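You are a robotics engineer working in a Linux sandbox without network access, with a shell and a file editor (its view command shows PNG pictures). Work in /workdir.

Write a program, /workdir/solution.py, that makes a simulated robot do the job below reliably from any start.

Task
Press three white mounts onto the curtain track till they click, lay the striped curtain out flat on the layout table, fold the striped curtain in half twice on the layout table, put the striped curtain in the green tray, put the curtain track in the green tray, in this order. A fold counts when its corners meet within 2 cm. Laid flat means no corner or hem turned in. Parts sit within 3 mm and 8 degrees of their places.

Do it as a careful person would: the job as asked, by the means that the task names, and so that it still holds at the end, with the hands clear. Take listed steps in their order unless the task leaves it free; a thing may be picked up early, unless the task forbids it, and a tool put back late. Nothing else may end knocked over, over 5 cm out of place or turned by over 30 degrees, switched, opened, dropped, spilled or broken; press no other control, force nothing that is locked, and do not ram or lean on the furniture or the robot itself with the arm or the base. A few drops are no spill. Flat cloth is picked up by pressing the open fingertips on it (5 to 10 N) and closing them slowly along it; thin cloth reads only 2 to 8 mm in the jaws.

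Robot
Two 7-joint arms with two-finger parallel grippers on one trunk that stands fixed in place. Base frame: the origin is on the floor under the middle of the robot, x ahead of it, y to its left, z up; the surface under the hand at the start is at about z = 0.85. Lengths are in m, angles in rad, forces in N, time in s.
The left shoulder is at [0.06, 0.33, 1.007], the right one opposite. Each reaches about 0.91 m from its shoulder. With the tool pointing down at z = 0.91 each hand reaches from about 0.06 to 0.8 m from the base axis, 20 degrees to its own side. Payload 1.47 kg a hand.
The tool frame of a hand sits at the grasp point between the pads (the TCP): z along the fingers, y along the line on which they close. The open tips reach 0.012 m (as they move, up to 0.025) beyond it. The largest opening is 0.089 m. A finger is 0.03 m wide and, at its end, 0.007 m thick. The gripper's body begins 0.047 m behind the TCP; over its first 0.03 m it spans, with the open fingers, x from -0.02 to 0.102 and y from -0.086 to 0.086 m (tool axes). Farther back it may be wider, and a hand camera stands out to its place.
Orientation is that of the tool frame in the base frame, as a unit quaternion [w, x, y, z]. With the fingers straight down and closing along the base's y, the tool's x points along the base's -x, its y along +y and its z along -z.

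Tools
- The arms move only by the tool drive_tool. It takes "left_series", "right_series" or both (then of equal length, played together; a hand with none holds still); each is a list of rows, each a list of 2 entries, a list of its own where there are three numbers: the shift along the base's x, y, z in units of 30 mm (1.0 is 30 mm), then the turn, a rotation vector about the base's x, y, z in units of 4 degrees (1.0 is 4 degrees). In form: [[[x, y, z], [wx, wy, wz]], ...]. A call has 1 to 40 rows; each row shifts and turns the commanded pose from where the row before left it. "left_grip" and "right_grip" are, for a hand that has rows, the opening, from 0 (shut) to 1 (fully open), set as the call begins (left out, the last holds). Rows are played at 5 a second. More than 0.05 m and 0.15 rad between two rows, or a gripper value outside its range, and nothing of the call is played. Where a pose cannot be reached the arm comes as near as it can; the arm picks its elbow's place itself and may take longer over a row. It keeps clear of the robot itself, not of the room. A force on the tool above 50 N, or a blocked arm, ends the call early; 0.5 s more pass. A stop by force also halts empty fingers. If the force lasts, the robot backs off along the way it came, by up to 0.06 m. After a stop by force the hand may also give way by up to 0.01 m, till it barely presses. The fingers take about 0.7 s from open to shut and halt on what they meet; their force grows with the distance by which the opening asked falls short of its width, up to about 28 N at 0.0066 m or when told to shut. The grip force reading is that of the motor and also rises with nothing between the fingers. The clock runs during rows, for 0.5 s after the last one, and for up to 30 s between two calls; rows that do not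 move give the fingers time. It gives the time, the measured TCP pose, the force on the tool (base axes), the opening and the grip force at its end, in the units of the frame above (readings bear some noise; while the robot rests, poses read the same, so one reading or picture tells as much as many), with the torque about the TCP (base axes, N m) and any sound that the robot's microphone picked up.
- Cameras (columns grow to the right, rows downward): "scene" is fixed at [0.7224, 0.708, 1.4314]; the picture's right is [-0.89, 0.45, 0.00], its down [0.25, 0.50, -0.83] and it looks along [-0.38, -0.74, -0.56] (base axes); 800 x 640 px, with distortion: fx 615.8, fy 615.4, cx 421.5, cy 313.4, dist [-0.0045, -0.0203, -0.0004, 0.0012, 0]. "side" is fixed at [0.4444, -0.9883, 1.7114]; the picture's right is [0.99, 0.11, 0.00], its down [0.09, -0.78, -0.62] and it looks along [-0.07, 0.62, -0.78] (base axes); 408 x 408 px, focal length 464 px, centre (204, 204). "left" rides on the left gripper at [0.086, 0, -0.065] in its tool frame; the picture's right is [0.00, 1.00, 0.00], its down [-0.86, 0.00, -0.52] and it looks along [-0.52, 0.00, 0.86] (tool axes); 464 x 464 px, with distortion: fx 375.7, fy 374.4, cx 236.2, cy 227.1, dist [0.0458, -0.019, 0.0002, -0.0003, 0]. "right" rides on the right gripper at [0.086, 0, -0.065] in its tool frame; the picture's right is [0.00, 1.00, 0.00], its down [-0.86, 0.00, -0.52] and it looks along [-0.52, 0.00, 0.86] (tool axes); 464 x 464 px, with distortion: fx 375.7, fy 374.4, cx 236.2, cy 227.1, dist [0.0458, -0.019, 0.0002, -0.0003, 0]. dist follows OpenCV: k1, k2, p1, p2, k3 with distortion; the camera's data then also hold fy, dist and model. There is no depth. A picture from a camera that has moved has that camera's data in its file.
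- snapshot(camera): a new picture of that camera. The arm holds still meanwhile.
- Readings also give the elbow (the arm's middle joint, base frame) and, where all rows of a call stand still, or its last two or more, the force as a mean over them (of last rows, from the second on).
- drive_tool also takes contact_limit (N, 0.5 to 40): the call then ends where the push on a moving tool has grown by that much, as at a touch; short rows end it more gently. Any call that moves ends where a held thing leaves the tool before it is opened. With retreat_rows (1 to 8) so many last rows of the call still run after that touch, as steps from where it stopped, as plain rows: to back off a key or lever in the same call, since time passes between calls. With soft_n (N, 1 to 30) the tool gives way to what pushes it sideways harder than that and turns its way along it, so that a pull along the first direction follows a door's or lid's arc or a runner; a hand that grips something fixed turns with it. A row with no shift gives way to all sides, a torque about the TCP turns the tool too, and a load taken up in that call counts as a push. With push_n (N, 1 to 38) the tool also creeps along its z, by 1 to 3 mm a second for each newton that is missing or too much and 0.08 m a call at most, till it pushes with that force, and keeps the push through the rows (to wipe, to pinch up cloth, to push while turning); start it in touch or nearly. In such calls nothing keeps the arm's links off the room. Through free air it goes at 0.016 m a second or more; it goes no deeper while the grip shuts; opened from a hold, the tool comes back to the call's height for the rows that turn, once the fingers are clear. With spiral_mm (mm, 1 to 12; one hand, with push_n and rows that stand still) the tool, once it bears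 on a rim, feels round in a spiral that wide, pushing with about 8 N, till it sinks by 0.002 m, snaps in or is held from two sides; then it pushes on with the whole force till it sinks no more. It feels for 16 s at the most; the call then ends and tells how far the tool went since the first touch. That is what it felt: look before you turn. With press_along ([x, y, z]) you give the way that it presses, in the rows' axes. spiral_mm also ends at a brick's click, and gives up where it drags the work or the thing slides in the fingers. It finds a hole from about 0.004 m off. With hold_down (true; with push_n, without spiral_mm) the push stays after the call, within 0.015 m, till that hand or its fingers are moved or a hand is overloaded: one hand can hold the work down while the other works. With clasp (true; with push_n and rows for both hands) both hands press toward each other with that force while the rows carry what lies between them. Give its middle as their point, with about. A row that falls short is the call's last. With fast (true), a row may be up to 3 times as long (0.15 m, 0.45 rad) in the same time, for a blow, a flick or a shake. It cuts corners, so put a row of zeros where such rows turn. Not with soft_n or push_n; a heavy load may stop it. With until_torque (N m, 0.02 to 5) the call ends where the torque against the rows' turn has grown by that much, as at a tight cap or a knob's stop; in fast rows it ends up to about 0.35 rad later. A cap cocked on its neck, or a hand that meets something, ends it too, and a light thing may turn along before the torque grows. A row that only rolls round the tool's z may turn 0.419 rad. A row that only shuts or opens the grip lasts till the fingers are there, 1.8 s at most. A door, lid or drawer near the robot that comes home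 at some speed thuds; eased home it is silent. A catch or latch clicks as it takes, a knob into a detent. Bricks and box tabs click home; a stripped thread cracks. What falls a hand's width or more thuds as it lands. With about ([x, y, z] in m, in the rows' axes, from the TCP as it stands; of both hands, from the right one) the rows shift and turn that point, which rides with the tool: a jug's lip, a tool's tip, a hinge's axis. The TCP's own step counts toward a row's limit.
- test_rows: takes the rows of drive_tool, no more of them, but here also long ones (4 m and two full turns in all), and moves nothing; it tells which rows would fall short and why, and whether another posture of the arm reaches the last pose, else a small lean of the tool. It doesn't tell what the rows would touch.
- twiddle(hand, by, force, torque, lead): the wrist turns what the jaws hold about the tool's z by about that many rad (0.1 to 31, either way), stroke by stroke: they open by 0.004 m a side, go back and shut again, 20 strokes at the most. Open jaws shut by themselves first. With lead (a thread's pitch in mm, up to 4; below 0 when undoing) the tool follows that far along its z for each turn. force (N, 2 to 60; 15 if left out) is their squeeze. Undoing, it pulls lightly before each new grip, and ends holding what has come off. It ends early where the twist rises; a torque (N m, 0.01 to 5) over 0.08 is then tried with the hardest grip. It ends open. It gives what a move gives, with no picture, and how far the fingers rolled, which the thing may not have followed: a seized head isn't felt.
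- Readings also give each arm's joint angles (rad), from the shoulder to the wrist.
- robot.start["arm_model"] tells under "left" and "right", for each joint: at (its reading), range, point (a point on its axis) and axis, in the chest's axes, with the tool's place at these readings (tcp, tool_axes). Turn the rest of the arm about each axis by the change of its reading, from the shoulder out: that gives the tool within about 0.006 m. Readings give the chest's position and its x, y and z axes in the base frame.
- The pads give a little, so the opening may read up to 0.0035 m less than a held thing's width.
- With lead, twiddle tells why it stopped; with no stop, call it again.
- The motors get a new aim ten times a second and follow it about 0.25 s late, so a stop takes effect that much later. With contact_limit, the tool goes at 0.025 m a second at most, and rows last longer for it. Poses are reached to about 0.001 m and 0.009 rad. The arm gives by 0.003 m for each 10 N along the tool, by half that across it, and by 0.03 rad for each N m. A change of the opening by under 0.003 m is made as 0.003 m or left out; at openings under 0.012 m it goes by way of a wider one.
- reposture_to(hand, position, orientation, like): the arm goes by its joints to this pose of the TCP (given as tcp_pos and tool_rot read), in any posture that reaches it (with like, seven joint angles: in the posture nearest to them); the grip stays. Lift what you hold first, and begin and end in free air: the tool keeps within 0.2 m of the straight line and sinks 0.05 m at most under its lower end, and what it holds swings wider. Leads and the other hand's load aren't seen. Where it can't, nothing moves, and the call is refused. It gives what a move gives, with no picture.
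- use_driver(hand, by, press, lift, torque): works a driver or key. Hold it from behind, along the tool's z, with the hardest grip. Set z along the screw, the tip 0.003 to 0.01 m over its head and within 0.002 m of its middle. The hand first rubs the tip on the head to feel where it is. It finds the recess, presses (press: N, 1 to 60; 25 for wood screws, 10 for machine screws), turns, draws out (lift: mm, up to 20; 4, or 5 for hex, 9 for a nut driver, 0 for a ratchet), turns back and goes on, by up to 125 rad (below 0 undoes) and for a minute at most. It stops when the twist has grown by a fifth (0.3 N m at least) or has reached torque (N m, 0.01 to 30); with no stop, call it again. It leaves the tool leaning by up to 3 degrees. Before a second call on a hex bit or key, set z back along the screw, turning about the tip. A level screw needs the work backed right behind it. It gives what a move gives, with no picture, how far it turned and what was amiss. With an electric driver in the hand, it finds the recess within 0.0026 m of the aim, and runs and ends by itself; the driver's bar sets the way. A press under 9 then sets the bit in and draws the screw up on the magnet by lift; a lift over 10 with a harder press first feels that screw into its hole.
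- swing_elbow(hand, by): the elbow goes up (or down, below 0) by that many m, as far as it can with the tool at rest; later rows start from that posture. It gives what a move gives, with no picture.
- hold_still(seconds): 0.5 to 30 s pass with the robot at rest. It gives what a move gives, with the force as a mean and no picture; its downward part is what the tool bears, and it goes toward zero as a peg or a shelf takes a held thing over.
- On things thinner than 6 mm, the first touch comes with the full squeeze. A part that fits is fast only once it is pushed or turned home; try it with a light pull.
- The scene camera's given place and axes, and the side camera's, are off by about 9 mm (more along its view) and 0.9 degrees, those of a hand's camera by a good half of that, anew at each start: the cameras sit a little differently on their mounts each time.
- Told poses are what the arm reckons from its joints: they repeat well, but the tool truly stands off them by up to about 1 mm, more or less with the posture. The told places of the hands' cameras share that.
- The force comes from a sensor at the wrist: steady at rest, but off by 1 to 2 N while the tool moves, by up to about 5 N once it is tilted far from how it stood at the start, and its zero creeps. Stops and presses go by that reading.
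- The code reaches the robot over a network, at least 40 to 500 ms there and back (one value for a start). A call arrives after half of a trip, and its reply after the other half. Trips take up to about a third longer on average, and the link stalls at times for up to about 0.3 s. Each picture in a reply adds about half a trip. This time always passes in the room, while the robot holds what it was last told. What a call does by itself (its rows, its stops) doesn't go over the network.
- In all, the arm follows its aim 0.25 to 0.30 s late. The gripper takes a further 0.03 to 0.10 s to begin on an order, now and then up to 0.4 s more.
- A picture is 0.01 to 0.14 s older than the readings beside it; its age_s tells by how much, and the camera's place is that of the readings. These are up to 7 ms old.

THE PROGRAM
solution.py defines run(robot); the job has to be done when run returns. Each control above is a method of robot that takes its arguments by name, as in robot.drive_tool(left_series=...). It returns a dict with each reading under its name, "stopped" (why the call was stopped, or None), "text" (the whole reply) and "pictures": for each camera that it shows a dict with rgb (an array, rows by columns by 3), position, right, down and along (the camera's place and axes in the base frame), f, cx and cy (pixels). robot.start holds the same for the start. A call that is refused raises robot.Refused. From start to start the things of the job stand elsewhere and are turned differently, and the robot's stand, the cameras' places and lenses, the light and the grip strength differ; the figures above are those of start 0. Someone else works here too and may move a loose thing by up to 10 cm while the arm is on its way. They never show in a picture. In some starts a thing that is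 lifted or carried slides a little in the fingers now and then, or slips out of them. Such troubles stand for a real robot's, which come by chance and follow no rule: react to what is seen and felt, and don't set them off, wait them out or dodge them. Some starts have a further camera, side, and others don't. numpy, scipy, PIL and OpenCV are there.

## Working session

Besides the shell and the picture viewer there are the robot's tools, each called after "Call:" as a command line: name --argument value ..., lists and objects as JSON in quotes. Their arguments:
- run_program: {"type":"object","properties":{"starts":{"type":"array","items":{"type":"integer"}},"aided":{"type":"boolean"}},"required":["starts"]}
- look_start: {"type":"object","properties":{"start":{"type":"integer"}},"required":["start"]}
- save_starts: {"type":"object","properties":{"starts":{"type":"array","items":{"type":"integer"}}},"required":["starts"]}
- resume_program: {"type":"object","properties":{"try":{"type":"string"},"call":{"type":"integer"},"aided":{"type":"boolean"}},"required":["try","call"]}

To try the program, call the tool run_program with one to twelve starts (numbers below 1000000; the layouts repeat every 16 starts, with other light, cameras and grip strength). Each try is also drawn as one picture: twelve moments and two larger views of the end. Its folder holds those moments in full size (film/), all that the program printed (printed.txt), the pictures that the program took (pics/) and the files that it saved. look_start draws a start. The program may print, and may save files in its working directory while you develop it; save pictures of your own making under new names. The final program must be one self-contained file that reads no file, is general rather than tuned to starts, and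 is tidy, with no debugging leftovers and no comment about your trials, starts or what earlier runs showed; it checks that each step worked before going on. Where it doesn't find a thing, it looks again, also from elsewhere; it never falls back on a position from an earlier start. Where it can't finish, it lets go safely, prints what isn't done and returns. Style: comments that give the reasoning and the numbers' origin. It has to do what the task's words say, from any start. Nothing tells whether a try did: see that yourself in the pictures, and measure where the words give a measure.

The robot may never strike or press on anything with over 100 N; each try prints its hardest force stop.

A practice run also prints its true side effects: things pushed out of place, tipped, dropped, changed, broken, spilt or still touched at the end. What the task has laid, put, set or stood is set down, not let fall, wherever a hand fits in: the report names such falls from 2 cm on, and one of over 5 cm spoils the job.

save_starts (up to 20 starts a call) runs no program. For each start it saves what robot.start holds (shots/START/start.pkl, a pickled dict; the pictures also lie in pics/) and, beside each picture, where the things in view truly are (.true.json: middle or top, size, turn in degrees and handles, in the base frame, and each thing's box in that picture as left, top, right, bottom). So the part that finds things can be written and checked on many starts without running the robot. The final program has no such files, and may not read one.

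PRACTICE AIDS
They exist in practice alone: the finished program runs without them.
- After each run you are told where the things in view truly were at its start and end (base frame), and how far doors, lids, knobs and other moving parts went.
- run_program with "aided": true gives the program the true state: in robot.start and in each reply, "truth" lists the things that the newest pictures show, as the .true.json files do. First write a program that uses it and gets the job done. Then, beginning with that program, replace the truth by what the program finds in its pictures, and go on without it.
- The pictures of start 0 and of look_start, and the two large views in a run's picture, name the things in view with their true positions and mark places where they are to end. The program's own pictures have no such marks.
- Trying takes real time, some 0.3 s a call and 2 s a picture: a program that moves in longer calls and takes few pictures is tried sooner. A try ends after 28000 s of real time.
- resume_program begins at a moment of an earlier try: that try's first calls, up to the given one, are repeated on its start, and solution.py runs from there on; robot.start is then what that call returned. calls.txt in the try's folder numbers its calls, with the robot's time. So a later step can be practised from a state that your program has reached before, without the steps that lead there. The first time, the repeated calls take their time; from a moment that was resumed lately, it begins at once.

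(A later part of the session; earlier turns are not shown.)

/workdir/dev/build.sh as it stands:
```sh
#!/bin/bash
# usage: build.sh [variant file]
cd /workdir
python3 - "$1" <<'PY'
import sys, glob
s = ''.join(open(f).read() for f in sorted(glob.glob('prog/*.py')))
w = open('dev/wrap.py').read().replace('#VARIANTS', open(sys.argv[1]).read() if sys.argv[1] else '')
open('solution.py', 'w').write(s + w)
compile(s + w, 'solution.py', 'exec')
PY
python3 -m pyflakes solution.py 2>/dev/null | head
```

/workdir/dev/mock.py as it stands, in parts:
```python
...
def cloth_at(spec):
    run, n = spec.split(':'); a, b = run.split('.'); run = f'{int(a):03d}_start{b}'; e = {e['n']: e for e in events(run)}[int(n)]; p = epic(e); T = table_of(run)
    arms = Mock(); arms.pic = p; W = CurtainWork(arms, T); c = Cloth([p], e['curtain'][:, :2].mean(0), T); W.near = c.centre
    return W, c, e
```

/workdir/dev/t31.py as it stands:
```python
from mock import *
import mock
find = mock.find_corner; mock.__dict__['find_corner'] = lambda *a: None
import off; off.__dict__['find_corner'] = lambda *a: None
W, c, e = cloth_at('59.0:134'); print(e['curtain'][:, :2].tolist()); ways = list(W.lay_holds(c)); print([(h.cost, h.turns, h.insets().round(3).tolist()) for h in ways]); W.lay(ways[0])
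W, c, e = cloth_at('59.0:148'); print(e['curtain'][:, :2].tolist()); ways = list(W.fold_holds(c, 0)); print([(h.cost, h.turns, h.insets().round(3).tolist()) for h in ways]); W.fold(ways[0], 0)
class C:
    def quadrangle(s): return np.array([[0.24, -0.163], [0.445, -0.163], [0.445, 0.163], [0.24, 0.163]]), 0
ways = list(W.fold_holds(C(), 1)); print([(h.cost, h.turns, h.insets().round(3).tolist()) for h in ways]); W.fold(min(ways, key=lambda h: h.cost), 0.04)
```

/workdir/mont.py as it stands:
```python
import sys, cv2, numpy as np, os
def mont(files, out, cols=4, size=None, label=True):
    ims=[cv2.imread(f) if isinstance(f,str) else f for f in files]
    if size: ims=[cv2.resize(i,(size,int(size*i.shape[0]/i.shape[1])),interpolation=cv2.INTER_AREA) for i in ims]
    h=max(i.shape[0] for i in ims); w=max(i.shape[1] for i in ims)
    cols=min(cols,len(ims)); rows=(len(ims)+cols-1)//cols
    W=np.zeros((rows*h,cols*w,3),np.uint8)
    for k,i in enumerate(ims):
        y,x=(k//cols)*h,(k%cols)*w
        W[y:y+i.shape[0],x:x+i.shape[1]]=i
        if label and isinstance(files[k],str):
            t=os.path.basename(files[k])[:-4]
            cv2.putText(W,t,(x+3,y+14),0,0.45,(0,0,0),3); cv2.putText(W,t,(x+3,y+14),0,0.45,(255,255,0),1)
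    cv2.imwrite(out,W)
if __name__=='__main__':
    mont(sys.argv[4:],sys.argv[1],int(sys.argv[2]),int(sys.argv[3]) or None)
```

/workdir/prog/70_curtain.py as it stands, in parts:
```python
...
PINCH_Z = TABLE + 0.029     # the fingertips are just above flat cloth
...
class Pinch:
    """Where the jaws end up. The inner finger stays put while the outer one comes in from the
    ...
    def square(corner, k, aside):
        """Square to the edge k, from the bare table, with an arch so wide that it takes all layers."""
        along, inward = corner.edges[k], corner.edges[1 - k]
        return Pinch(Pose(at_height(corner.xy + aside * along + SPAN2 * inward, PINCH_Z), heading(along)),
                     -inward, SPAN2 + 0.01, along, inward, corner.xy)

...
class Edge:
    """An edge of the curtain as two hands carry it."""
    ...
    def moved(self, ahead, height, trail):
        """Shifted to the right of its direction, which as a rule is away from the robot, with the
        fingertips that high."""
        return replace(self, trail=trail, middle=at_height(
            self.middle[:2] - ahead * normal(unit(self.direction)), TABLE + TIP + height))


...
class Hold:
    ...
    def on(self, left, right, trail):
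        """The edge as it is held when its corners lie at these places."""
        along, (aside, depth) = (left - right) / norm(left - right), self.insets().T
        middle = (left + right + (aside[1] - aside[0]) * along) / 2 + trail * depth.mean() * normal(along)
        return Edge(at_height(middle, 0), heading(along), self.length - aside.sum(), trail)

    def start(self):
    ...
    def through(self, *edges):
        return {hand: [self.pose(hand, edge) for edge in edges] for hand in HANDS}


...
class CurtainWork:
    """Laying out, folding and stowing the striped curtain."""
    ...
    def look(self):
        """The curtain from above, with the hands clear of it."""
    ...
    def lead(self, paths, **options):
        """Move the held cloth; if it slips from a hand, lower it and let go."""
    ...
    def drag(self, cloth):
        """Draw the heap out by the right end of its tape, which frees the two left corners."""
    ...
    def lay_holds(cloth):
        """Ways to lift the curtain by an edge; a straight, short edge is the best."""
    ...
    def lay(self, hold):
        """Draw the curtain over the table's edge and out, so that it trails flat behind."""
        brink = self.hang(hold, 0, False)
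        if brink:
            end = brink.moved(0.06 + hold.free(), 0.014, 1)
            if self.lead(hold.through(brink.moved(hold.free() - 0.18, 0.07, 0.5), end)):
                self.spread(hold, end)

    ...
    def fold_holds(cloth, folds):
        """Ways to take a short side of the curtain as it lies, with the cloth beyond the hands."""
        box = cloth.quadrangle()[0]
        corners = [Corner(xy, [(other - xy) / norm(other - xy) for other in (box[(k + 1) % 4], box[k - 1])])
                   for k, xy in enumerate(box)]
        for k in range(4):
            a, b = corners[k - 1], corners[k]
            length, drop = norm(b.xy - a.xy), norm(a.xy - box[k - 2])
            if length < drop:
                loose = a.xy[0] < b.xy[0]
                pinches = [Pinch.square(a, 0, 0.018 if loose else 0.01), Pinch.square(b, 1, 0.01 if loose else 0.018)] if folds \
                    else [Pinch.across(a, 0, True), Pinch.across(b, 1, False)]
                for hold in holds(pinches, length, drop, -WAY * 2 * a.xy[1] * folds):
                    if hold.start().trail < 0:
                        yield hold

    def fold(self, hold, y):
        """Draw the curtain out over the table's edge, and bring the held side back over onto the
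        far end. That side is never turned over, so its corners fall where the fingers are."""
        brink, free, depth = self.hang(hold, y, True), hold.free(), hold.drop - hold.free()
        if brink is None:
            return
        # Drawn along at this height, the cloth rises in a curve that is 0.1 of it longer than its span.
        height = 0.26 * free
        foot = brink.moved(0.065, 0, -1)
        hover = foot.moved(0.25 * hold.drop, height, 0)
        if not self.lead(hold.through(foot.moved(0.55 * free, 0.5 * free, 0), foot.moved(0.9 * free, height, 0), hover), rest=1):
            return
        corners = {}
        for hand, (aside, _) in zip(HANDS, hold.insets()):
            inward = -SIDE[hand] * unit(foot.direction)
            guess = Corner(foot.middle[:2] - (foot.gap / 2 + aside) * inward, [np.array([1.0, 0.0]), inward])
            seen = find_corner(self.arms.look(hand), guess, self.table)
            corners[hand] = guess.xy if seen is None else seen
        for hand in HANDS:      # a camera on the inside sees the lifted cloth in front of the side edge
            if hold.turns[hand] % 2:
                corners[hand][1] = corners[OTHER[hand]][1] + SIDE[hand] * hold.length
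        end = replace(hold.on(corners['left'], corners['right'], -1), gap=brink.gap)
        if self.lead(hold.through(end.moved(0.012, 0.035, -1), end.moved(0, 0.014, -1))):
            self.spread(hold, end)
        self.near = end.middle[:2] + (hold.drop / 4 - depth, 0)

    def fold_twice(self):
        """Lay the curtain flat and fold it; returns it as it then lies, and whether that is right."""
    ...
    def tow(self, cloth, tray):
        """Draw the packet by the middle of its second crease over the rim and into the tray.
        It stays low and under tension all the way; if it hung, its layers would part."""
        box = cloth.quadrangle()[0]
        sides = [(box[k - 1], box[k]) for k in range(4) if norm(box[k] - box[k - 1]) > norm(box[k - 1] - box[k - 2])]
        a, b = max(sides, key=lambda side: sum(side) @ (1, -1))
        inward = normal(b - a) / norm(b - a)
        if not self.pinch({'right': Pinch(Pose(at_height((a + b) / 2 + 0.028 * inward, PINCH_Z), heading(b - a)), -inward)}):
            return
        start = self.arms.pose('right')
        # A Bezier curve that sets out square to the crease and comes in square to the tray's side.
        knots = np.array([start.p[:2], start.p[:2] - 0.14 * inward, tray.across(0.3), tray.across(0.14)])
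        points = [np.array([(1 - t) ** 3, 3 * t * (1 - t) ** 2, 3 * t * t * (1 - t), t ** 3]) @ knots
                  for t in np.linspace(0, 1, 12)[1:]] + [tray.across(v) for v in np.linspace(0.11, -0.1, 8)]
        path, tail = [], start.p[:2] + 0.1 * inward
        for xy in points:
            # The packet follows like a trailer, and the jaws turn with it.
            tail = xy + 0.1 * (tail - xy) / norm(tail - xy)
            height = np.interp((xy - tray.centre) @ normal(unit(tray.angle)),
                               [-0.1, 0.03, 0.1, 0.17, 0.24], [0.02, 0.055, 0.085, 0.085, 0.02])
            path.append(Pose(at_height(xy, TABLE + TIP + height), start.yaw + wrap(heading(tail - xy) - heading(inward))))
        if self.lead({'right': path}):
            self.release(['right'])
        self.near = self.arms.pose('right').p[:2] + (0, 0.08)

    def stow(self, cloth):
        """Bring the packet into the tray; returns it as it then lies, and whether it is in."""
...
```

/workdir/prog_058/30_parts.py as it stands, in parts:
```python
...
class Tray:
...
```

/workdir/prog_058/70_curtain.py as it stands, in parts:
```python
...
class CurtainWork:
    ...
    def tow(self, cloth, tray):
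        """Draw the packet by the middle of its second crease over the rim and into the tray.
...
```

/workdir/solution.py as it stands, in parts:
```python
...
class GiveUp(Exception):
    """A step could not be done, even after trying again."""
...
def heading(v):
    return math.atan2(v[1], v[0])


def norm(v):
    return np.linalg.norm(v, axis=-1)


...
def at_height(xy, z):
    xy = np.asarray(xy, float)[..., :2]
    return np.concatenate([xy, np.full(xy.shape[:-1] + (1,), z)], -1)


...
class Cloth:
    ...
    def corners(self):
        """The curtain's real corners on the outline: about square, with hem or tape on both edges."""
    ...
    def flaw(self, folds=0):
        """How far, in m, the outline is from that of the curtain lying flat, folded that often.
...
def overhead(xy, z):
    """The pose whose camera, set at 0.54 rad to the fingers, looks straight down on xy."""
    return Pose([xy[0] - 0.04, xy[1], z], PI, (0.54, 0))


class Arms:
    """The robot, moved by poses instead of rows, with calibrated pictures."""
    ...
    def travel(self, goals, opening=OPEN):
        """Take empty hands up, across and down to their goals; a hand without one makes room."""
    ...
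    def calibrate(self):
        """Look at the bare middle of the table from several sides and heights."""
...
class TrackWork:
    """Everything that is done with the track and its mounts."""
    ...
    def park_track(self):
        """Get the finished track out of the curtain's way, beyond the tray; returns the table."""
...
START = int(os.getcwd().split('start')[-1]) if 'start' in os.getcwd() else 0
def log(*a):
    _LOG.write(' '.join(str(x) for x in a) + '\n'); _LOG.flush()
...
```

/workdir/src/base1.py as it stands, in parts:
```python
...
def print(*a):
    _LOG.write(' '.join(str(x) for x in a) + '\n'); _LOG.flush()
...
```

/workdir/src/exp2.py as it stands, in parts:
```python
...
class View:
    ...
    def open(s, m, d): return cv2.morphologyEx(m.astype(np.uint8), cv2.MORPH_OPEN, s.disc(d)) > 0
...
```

```bash
cd /workdir/dev; cat off.py; python3 t31.py 2>&1 | tail -52
```

```text
# offline helpers: load saved pictures as Picture objects
import sys, glob, os, json, re, pickle, time, ast
sys.path.insert(0, '/workdir')
for _f in sorted(glob.glob('/workdir/prog/*.py')): exec(compile(open(_f).read(), _f, 'exec'))
def log(*a):
    if os.environ.get('V'): print(*a)
from tools import load, tag, highs
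from mont import mont
def tool_of(d):
    r, dn, al = (np.array(d[k], float) for k in ('right', 'down', 'along'))
    x = -0.857 * dn - 0.515 * al; z = -0.515 * dn + 0.857 * al
    p = d['position'] - 0.086 * x + 0.065 * z
    n = math.hypot(z[0], z[1]); lean = z[:2] / max(n, 1e-9) * math.atan2(n, -z[2])
    F = Pose(p, 0, lean).axes().T @ np.array([x, r, z]).T
    return Pose(p, -math.atan2(F[1, 0], F[0, 0]), lean)
def hand_of(f): return 'right' if 'right' in os.path.basename(f) else 'left'
def handpics(run): return [f for f in sorted(glob.glob(f'/workdir/runs/{run}/pics/*.png')) if re.search('left|right', os.path.basename(f))]
_cal = {}
def cal(run):
    p = f'/workdir/runs/{run}/cal.pkl'
    if not os.path.exists(p):
        shots = [(hand_of(f), Picture(load(f), tool_of(load(f)), OPEN)) for f in (handpics(run)[:8] if run < '007' else handpics(run)[2:10])]
        pickle.dump(camera_errors(shots), open(p, 'wb'))
    return pickle.load(open(p, 'rb'))
def pic(f, opening=OPEN):
    run = f.split('/')[-3]; d = load(f); P = Picture(d, tool_of(d), opening, cal(run)[hand_of(f)]); P.rgb = d['rgb']; P.name = run[2:].replace('_start', '.') + ' ' + os.path.basename(f)[:5]
    return P
def plan_rgb(plan, pics, z):
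    out = np.zeros(plan.seen.shape + (3,), np.uint8); best = np.full(plan.seen.shape, np.inf)
    for p in pics:
        uv = p.pixel(at_height(plan.xy, z)).astype(np.float32); off = norm(plan.xy - p.position[:2])
        use = (cv2.remap(p.clear(), uv[..., 0], uv[..., 1], cv2.INTER_NEAREST) > 0) & (off < best); best[use] = off[use]
        out[use] = cv2.remap(p.rgb[..., ::-1].copy(), uv[..., 0], uv[..., 1], cv2.INTER_CUBIC)[use]
    return out
def px(plan, xy): return tuple(int(v) for v in np.round(plan.index(xy)[::-1]))
def flip(im): return np.ascontiguousarray(im[::-1, ::-1])
def truth(n):
    T = {}
    for f in glob.glob(f'/workdir/shots/{n % 16}/pics/*.true.json'):
        d = json.load(open(f)); d = d if isinstance(d, list) else d.get('things', d)
        for t in d: T[(t['name'], str(t.get('centre', t.get('top'))))] = t
    return list(T.values())

def events(run):
    """snapshots of a dev run: dicts with n, file, opening, truth, before (trace lines before), after"""
    files = [f for f in handpics(run) if not os.path.basename(f).startswith('000')]; out = []; w = {'l': OPEN, 'r': OPEN}; stage = []; cur = None
    for l in open(f'/workdir/runs/{run}/log.txt'):
        m = re.match(r'\[(\d+) (\w+)', l)
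        if m:
            cur = None
            for h in ('left', 'right'):
                g = re.search(h + r"_grip': ([\d.]+)", l)
                if g: w[h[0]] = float(g.group(1)) * OPEN
            for h, v in re.findall(r'\| ([lr]) \[[^\]]*\] F\[[^\]]*\] w([\d.]+)', l): w[h] = float(v)
            if m.group(2) == 'snaps' and 'scene' not in l:
                f = files[len(out)]; cur = dict(n=int(m.group(1)), file=f, opening=w[hand_of(f)[0]], after=[], stage=stage[-1] if stage else '', run=run, mounts=[], track=None, curtain=None); out.append(cur)
        elif l.startswith('   J'): pass
        elif l.startswith('   T curtain'):
            if cur: cur['curtain'] = np.array(ast.literal_eval(l[l.index('[['):l.index(']]') + 2]))
        elif l.startswith('   T'):
            for name, c, y, t in re.findall(r'(track|mount) (\[[^\]]*\]) y(\S+) t(\d+)', l) if cur else []:
                v = (np.array(ast.literal_eval(c)), math.radians(float(y)), int(t))
                if name == 'track': cur['track'] = v
                else: cur['mounts'].append(v)
        else:
            if l.startswith('>') and not l.startswith('> find'): stage.append(l.split()[1])
            if cur: cur['after'].append(l.strip())
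    return out
def epic(e):
    p = pic(e['file'], e['opening']); p.name = e['run'][1:].replace('_start', '.') + ' %d' % e['n']; return p
def runs(*prefixes): return [os.path.basename(r) for p in prefixes for r in sorted(glob.glob(f'/workdir/runs/{p}_start*'), key=lambda r: int(r.split('start')[-1]))]
def nums(l): return np.array([float(x) for x in re.findall(r'-?\d+\.\d*(?:e-?\d+)?', l)])
 l [637, 150, 879] yaw 2.41 room 2.72 0.108 r [618, -148, 879] yaw -5.44 room 0.52 0.125 0.04
 l [643, 157, 879] yaw 2.41 room 2.70 0.104 r [625, -155, 879] yaw -5.44 room 0.54 0.120 0.06
 l [643, 157, 965] yaw 2.41 room 2.70 0.079 r [625, -155, 965] yaw -5.44 room 0.54 0.094 
[[0.662, 0.162], [0.257, 0.162], [0.25, -0.163], [0.645, -0.15]]
[(np.float64(0.007906397124285825), {'left': 0, 'right': -2}, [[0.042, 0.042], [0.024, 0.024]])]
 l [282, 136, 965] yaw 3.91 room 1.65 0.349 r [252, -153, 965] yaw -3.95 room 1.59 0.372 0.04
 l [282, 136, 945] yaw 3.91 room 1.65 0.363 r [252, -153, 945] yaw -3.95 room 1.59 0.387 
 l [282, 136, 879] yaw 3.91 room 1.65 0.400 r [252, -153, 879] yaw -3.95 room 1.59 0.428 
 l [285, 132, 879] yaw 3.91 room 1.65 0.396 r [256, -149, 879] yaw -3.95 room 1.59 0.424 0.03
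 l [289, 129, 879] yaw 3.91 room 1.65 0.391 r [260, -146, 879] yaw -3.95 room 1.59 0.420 0.02
 l [292, 125, 879] yaw 3.91 room 1.65 0.387 r [263, -142, 879] yaw -3.95 room 1.59 0.416 0.01
 l [296, 121, 879] yaw 3.91 room 1.65 0.382 r [267, -139, 879] yaw -3.95 room 1.59 0.411 0.0
 l [296, 121, 887] yaw 3.91 room 1.65 0.379 r [267, -139, 887] yaw -3.95 room 1.59 0.407 
 l [296, 121, 950] yaw 3.91 room 1.65 0.344 r [267, -139, 950] yaw -3.95 room 1.59 0.369 
 l [256, 129, 1214] yaw 4.71 room 0.77 0.151 r [256, -129, 1232] yaw -4.71 room 0.77 0.134 
 l [146, 129, 1274] yaw 4.71 room 0.40 0.116 r [146, -129, 1292] yaw -4.71 room 0.40 0.098 
 l [146, 129, 1274] yaw 4.71 room 0.40 0.116 r [146, -129, 1292] yaw -4.71 room 0.40 0.098 
 l [146, 129, 1204] yaw 4.71 room 0.40 0.183 r [146, -129, 1222] yaw -4.71 room 0.40 0.165 
 l [459, 129, 1055] yaw 4.71 room 1.10 0.175 r [459, -129, 1073] yaw -4.71 room 1.10 0.164 
 l [591, 129, 964] yaw 4.71 room 1.21 0.116 r [591, -129, 982] yaw -4.71 room 1.21 0.109 
 l [354, 129, 964] yaw 4.71 room 0.97 0.302 r [354, -129, 982] yaw -4.71 room 0.97 0.291 
 l [305, 129, 910] yaw 3.95 room 1.64 0.365 r [287, -129, 910] yaw -3.91 room 1.65 0.377 
 l [293, 129, 889] yaw 3.95 room 1.62 0.383 r [275, -129, 889] yaw -3.91 room 1.62 0.395 
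 l [283, 137, 879] yaw 3.95 room 1.62 0.539 lean r [265, -137, 879] yaw -3.91 room 1.62 0.552 lean 
 l [276, 144, 879] yaw 3.95 room 1.62 0.548 lean r [258, -145, 879] yaw -3.91 room 1.62 0.560 lean 0.02
 l [269, 151, 879] yaw 3.95 room 1.62 0.557 lean r [251, -152, 879] yaw -3.91 room 1.63 0.569 lean 0.04
 l [261, 158, 879] yaw 3.95 room 1.62 0.566 lean r [244, -159, 879] yaw -3.91 room 1.63 0.577 lean 0.06
 l [261, 158, 965] yaw 3.95 room 1.62 0.502 lean r [244, -159, 965] yaw -3.91 room 1.63 0.508 lean 
[(np.float64(0.6401592653589794), {'left': -1, 'right': -2}, [[0.018, 0.056], [0.01, 0.056]]), (np.float64(-0.0118407346410207), {'left': 0, 'right': -1}, [[0.01, 0.056], [0.018, 0.056]])]
 l [435, 140, 965] yaw 3.14 room 2.67 0.248 r [258, 140, 965] yaw -3.14 room 1.97 0.169 0.066
 l [435, 140, 945] yaw 3.14 room 2.67 0.258 r [258, 140, 945] yaw -3.14 room 1.97 0.177 
 l [435, 140, 879] yaw 3.14 room 2.67 0.285 r [258, 140, 879] yaw -3.14 room 1.97 0.199 
 l [435, 132, 879] yaw 3.14 room 2.66 0.281 r [258, 132, 879] yaw -3.14 room 1.98 0.206 0.05
 l [435, 124, 879] yaw 3.14 room 2.64 0.277 r [258, 124, 879] yaw -3.14 room 1.98 0.214 0.033
 l [435, 115, 879] yaw 3.14 room 2.62 0.274 r [258, 115, 879] yaw -3.14 room 1.99 0.221 0.017
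 l [435, 107, 879] yaw 3.14 room 2.61 0.270 r [258, 107, 879] yaw -3.14 room 2.00 0.228 0.0
 l [435, 107, 887] yaw 3.14 room 2.61 0.267 r [258, 107, 887] yaw -3.14 room 2.00 0.226 
 l [435, 107, 950] yaw 3.14 room 2.61 0.242 r [258, 107, 950] yaw -3.14 room 2.00 0.203 
 l [256, 127, 1115] yaw 4.71 room 0.77 0.238 r [256, -47, 1115] yaw -1.57 room 2.54 0.204 
 l [146, 127, 1175] yaw 4.71 room 0.40 0.210 r [146, -47, 1175] yaw -1.57 room 2.85 0.179 
 l [146, 127, 1175] yaw 4.71 room 0.40 0.210 r [146, -47, 1175] yaw -1.57 room 2.85 0.179 
 l [146, 127, 1105] yaw 4.71 room 0.40 0.275 r [146, -47, 1105] yaw -1.57 room 2.85 0.240 
 l [400, 127, 1010] yaw 4.71 room 1.03 0.243 r [400, -47, 1010] yaw -1.57 room 2.27 0.206 
 l [494, 127, 945] yaw 4.71 room 1.13 0.205 r [494, -47, 945] yaw -1.57 room 2.15 0.170 
 l [332, 127, 945] yaw 4.71 room 0.93 0.327 r [332, -47, 945] yaw -1.57 room 2.38 0.282 
 l [319, 126, 910] yaw 4.71 room 0.90 0.354 r [319, -48, 910] yaw -1.57 room 2.40 0.308 
 l [307, 126, 889] yaw 4.71 room 0.88 0.372 r [307, -48, 889] yaw -1.57 room 2.42 0.324 
 l [297, 134, 879] yaw 4.71 room 0.88 0.527 lean r [298, -58, 879] yaw -1.57 room 2.42 0.476 lean 
 l [285, 134, 879] yaw 4.71 room 0.85 0.536 lean r [286, -58, 879] yaw -1.57 room 2.45 0.484 lean 0.024
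 l [272, 134, 879] yaw 4.71 room 0.83 0.544 lean r [274, -58, 879] yaw -1.57 room 2.47 0.491 lean 0.049
 l [260, 134, 879] yaw 4.71 room 0.80 0.552 lean r [262, -58, 879] yaw -1.57 room 2.50 0.498 lean 0.073
 l [260, 134, 965] yaw 4.71 room 0.80 0.493 lean r [262, -58, 965] yaw -1.57 room 2.50 0.455 lean 
```

```bash
cd /workdir && python3 - <<'E'
p='prog/70_curtain.py'; s=open(p).read()
s=s.replace("""        return Edge(at_height(middle, 0), heading(along), self.length - aside.sum(), trail)
""","""        return Edge(at_height(middle, PINCH_Z + 0.01), heading(along), self.length - aside.sum(), trail)
""")
s=s.replace("""        if self.lead(hold.through(end.moved(0.012, 0.035, -1), end.moved(0, 0.014, -1))):""","""        if self.lead(hold.through(end.moved(0.012, 0.035, -1), end)):""")
s=s.replace("""                loose = a.xy[0] < b.xy[0]
                pinches = [Pinch.square(a, 0, 0.018 if loose else 0.01), Pinch.square(b, 1, 0.01 if loose else 0.018)] if folds \\
""","""                # With a camera between them the hands need 0.175; the rest keeps them off the corners.
                spare = min(length - 0.175, 0.028)
                aside = spare * (0.64 if a.xy[0] < b.xy[0] else 0.36)
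                pinches = [Pinch.square(a, 0, aside), Pinch.square(b, 1, spare - aside)] if folds \\
""")
open(p,'w').write(s)
E
cat > dev/var14.py <<'E'
# new second fold, tow; real track stage first
class Late(Exception): pass
def close(self, cloth, z):
    self.arms.travel({'left': overhead((cloth.centre[0] - 0.03, cloth.centre[1]), z)}); self.arms.look('left')
def gaps(name):
    t = [t for t in PROXY.truth or [] if t['name'] == 'striped curtain']
    if t:
        c = np.array(t[0]['own_corners']); g = [int(1000 * norm(c[i] - c[j])) for i in range(4) for j in range(i) if norm(c[i] - c[j]) < 0.12]
        print(f'{name} {g}', end='; '); return g
def well_folded(self, cloth, folds):
    log('> checked', folds); close(self, cloth, 1.15 if folds == 1 else 1.07)
    log('FOLD', folds, gaps(f'F{folds}'))
    return cloth.flaw(folds) < 0.05
CurtainWork.well_folded = well_folded
_call = Arms.call
def call(self, *a, **k):
    if PROXY.clock > LIMIT: raise Late()
    return _call(self, *a, **k)
Arms.call = call
LIMIT = 400
def lay_flat(self):
    lays = 0
    for attempt in range(5):
        cloth = self.look()
        if lays: print('flaw %.3f' % cloth.flaw(), end='; ')
        if cloth.flaw() < (0.015 if lays < 2 else 0.025) and any(self.fold_holds(cloth, 0)): return cloth
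        ways = list(self.lay_holds(cloth))
        if not self.handled: self.drag(cloth)
        elif ways and lays < 3: self.lay(min(ways, key=lambda hold: hold.cost)); lays += 1
        else: break
    raise GiveUp('not flat')
CurtainWork.lay_flat = lay_flat
VAR = {}
for k, n in enumerate([3, 7, 13, 14, 16, 17, 18, 20, 22, 24, 25, 26]):
    VAR[n] = ((0.056, 0.064, 0.056)[k % 3], 1 if k % 2 else -1)
def run(robot):
    global SPAN2, WAY, LIMIT
    SPAN2, WAY = VAR[START]; print(VAR[START], end=' ')
    arms = Arms(robot); arms.calibrate(); work = TrackWork(arms)
    try:
        curtain = CurtainWork(arms, work.park_track()); print('parked at %d;' % PROXY.clock, end=' '); LIMIT = PROXY.clock + 330
        cloth, ok = curtain.fold_twice(); print('t%d' % PROXY.clock, end='; ')
        if ok:
            cloth, ok = curtain.stow(cloth); gaps('tray'); print(ok, 't%d' % PROXY.clock)
    except GiveUp as t: print('Not done', t)
    except Late: return print('late')
E
cd dev; python3 t31.py 2>&1 | tail -8; ./build.sh dev/var14.py; cd ..; python3 -c "
import ast; ast.parse(open('solution.py').read())"; cat prog/30_parts.py | sed -n 190,253p
```

```text
 l [332, 127, 945] yaw 4.71 room 0.93 0.327 r [332, -47, 945] yaw -1.57 room 2.38 0.282 
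 l [319, 126, 910] yaw 4.71 room 0.90 0.354 r [319, -49, 910] yaw -1.57 room 2.40 0.308 
 l [307, 126, 889] yaw 4.71 room 0.88 0.372 r [307, -49, 889] yaw -1.57 room 2.42 0.324 
 l [307, 126, 879] yaw 4.71 room 0.88 0.377 r [307, -49, 879] yaw -1.57 room 2.42 0.328 
 l [295, 126, 879] yaw 4.71 room 0.85 0.385 r [295, -49, 879] yaw -1.57 room 2.45 0.335 0.024
 l [283, 126, 879] yaw 4.71 room 0.83 0.393 r [283, -49, 879] yaw -1.57 room 2.47 0.342 0.049
 l [270, 126, 879] yaw 4.71 room 0.80 0.401 r [270, -49, 879] yaw -1.57 room 2.50 0.349 0.073
 l [270, 126, 965] yaw 4.71 room 0.80 0.350 r [270, -49, 965] yaw -1.57 room 2.50 0.306 
    `misleading(ground, xy)` tells where other white things lie, by the points at which a line
    of sight meets the table and the level of the track."""
    plan = Plan([picture], TRACK_TOP, 0.0005, near, 0.045)
    eye = picture.position
    ground = eye[:2] + (plan.xy - eye[:2]) * (eye[2] - TABLE) / (eye[2] - TRACK_TOP)
    white = ((2 * plan.grey - 1) * plan.seen).astype(np.float32)
    white[orange(plan) | ((white > 0) & misleading(ground, plan.xy))] = 0
    dots = dark_dots(Plan([picture], TABLE + MOUNT_HEIGHT, 0.001, near, 0.025), 0.25)
    fits = []
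    for lie in [(0, 0), (PI, 0)] + [(ON_SIDE, angle) for angle in np.arange(36) * PI / 18]:
        shape = np.zeros(white.shape, np.uint8)
        for points in Mount.resting(near, *lie).discs():
            cells = plan.index(picture.point(picture.pixel(points), TRACK_TOP))[:, ::-1]
            cv2.fillConvexPoly(shape, cv2.convexHull(cells.round().astype(np.int32)), 1)
        kernel = 2.0 * shape - (plan.distance(shape > 0) < 0.004)
        scores = cv2.filter2D(white, -1, kernel / abs(kernel).sum(), borderType=cv2.BORDER_CONSTANT)
        index, score = peak(scores * (norm(plan.xy - near[:2]) < 0.02))
        fits.append((score, Mount.resting(plan.place(index), *lie)))
        if lie[0] == 0:     # a dot speaks for an upright mount, the more so where much is hidden
            fits += [(0.26 + 0.75 * plan.sample(scores, dot), Mount.resting(dot)) for dot in dots]
    return max(fits, key=lambda fit: fit[0])


def find_held_mount(picture, below_tcp, within):
    """The dot of the mount in the jaws, in the tool's axes, taken to be that far under the TCP."""
    tool = picture.tool
    plan = Plan([picture], tool.p[2] - below_tcp, 0.0005, tool.p, 0.022)
    dots = plan.blurred(plan.light, 0.004) - plan.blurred(plan.light, 0.0012)
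    dots[(plan.distance(~plan.seen) < 0.006) | (norm(plan.xy - tool.p[:2]) > within)] = 0
    index, contrast = peak(dots)
    return at_height(plan.place(index) - tool.p[:2], 0) @ tool.axes() if contrast > 0.15 else None


def green(plan):
    return plan.opened((plan.red < -0.45) & (plan.yellow > -0.1), 0.01)


@dataclass
class Tray:
    centre: np.ndarray
    angle: float        # of its long side, which points away from the robot

    def across(self, distance):
        """A point that far to the left of the middle."""
        return self.centre + distance * normal(unit(self.angle))

    def holds(self, points):
        local = (points - self.centre) @ np.array([unit(self.angle), normal(unit(self.angle))]).T
        return (abs(local) < np.array(TRAY_SIZE) / 2 - 0.006).all()


def find_tray(pictures, near):
    """The green tray, if it is wholly in view."""
    plan = Plan(pictures, TRAY_RIM, 0.002, near, 0.36)
    cells = np.argwhere(largest(green(plan)))
    if len(cells) < 100:
        return None
    corners = plan.place(cv2.boxPoints(cv2.minAreaRect(cells.astype(np.float32))))
    long, short = sorted(np.diff(corners[:3], axis=0), key=norm, reverse=True)
    if abs(np.array([norm(long), norm(short)]) - TRAY_SIZE).max() > 0.025:
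        return None
    return Tray(corners.mean(0), heading(long * np.sign(long[0])))
```

```bash
cd /workdir/dev; cat > t32.py <<'E'
from mock import *
W, c, e = cloth_at('59.0:148')
for dx, dy in ((0, 0), (0.07, -0.1), (0.0, -0.1), (0.07, 0.1)):
    class C:
        def quadrangle(s): return np.array([[0.24, -0.065], [0.408, -0.065], [0.408, 0.145], [0.24, 0.145]]) + (dx, 0), 0
    print('==', dx, dy)
    W.tow(C(), Tray(np.array([0.40 + dx, -0.48 + dy]), 0.1))
E
python3 t32.py | awk 'NR<33 || (NR>33 && NR%3==0)'
```

```text
== 0 0
 l [330, 450, 1100] yaw 3.14 room 2.72 0.244 r [400, 40, 965] yaw -4.71 room 0.74 0.176 0.04
 r [400, 40, 945] yaw -4.71 room 0.74 0.184 
 r [400, 40, 879] yaw -4.71 room 0.74 0.206 
 r [395, 40, 879] yaw -4.71 room 0.74 0.209 0.03
 r [390, 40, 879] yaw -4.71 room 0.73 0.213 0.02
 r [385, 40, 879] yaw -4.71 room 0.72 0.216 0.01
 r [380, 40, 879] yaw -4.71 room 0.71 0.219 0.0
 r [380, 40, 887] yaw -4.71 room 0.71 0.217 
 r [411, 35, 895] yaw -4.75 room 0.73 0.198 
 r [430, 20, 895] yaw -4.87 room 0.66 0.195 
 r [439, -4, 895] yaw -5.06 room 0.51 0.204 
 r [440, -34, 895] yaw -5.31 room 0.31 0.222 
 r [434, -71, 895] yaw -5.59 room 0.08 0.247 
 r [424, -112, 895] yaw -5.85 room 0.11 0.275 ILLEGAL 
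 r [412, -156, 895] yaw -6.07 room 0.24 0.304 ILLEGAL 
 r [401, -202, 895] yaw -6.22 room 0.29 0.331 ILLEGAL 
 r [391, -249, 904] yaw -6.30 room 0.26 0.348 ILLEGAL 
 r [385, -296, 946] yaw -6.33 room 0.16 0.336 ILLEGAL 
 r [386, -341, 960] yaw -6.31 room 0.00 0.329 
 r [389, -371, 960] yaw -6.28 room 0.12 0.325 
 r [392, -400, 951] yaw -6.26 room 0.23 0.323 
 r [395, -430, 939] yaw -6.24 room 0.33 0.322 
 r [398, -460, 927] yaw -6.23 room 0.42 0.318 
 r [401, -490, 919] yaw -6.22 room 0.50 0.309 
 r [404, -520, 911] yaw -6.21 room 0.58 0.298 
 r [407, -550, 903] yaw -6.20 room 0.64 0.285 
 r [410, -580, 895] yaw -6.20 room 0.70 0.270 
 r [410, -580, 965] yaw -6.20 room 0.70 0.240 
== 0.07 -0.1
 l [330, 450, 1100] yaw 3.14 room 2.72 0.244 r [470, 40, 965] yaw -4.71 room 0.84 0.130 0.04
 r [470, 40, 945] yaw -4.71 room 0.84 0.138 
 r [455, 40, 879] yaw -4.71 room 0.82 0.169 0.01
 r [481, 32, 895] yaw -4.77 room 0.80 0.151 
 r [510, -64, 895] yaw -5.49 room 0.26 0.183 
 r [482, -226, 895] yaw -6.19 room 0.15 0.265 ILLEGAL 
 r [455, -394, 944] yaw -6.37 room 0.08 0.276 
 r [462, -500, 951] yaw -6.27 room 0.41 0.241 
 r [471, -590, 919] yaw -6.22 room 0.62 0.209 
 r [480, -680, 895] yaw -6.20 room 0.78 0.160 
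 l [330, 450, 1100] yaw 3.14 room 2.72 0.244 r [400, 40, 965] yaw -4.71 room 0.74 0.176 0.04
 r [395, 40, 879] yaw -4.71 room 0.74 0.209 0.03
 r [380, 40, 879] yaw -4.71 room 0.71 0.219 0.0
 r [430, 11, 895] yaw -4.94 room 0.60 0.201 
 r [434, -114, 895] yaw -5.78 room 0.02 0.268 ILLEGAL 
 r [401, -284, 895] yaw -6.30 room 0.15 0.349 ILLEGAL 
 r [386, -441, 960] yaw -6.34 room 0.27 0.314 
 r [395, -530, 939] yaw -6.25 room 0.57 0.288 
 r [404, -620, 911] yaw -6.21 room 0.77 0.246 
 r [410, -680, 965] yaw -6.20 room 0.87 0.183 
 r [470, 40, 945] yaw -4.71 room 0.84 0.138 
 r [460, 40, 879] yaw -4.71 room 0.82 0.165 0.02
 r [450, 40, 887] yaw -4.71 room 0.81 0.170 
 r [509, 15, 895] yaw -4.92 room 0.71 0.141 
 r [494, -55, 895] yaw -5.57 room 0.14 0.191 
 r [461, -158, 912] yaw -6.17 room 0.29 0.258 ILLEGAL 
 r [459, -271, 960] yaw -6.23 room 0.10 0.265 ILLEGAL 
 r [468, -360, 927] yaw -6.21 room 0.15 0.276 
 r [477, -450, 903] yaw -6.19 room 0.37 0.264 
```

```bash
cd /workdir && sed -i 's/0.028 \* inward, PINCH_Z), heading(b - a)), -inward)/0.028 * inward, PINCH_Z), heading(a - b)), -inward)/' prog/70_curtain.py && cd dev && python3 t32.py | grep -c ILLEGAL; python3 t32.py | sed -n 2,29p | awk 'NR%3==1'; ./build.sh dev/var14.py
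```

```text
0
 l [330, 450, 1100] yaw 3.14 room 2.72 0.244 r [400, 40, 965] yaw -1.57 room 2.40 0.176 0.04
 r [395, 40, 879] yaw -1.57 room 2.41 0.209 0.03
 r [380, 40, 879] yaw -1.57 room 2.43 0.219 0.0
 r [430, 20, 895] yaw -1.73 room 2.49 0.195 
 r [434, -71, 895] yaw -2.45 room 3.06 0.247 
 r [401, -202, 895] yaw -3.07 room 2.85 0.331 
 r [386, -341, 960] yaw -3.17 room 3.14 0.329 
 r [395, -430, 939] yaw -3.10 room 2.81 0.322 
 r [404, -520, 911] yaw -3.07 room 2.56 0.298 
 r [410, -580, 965] yaw -3.06 room 2.44 0.240 
```

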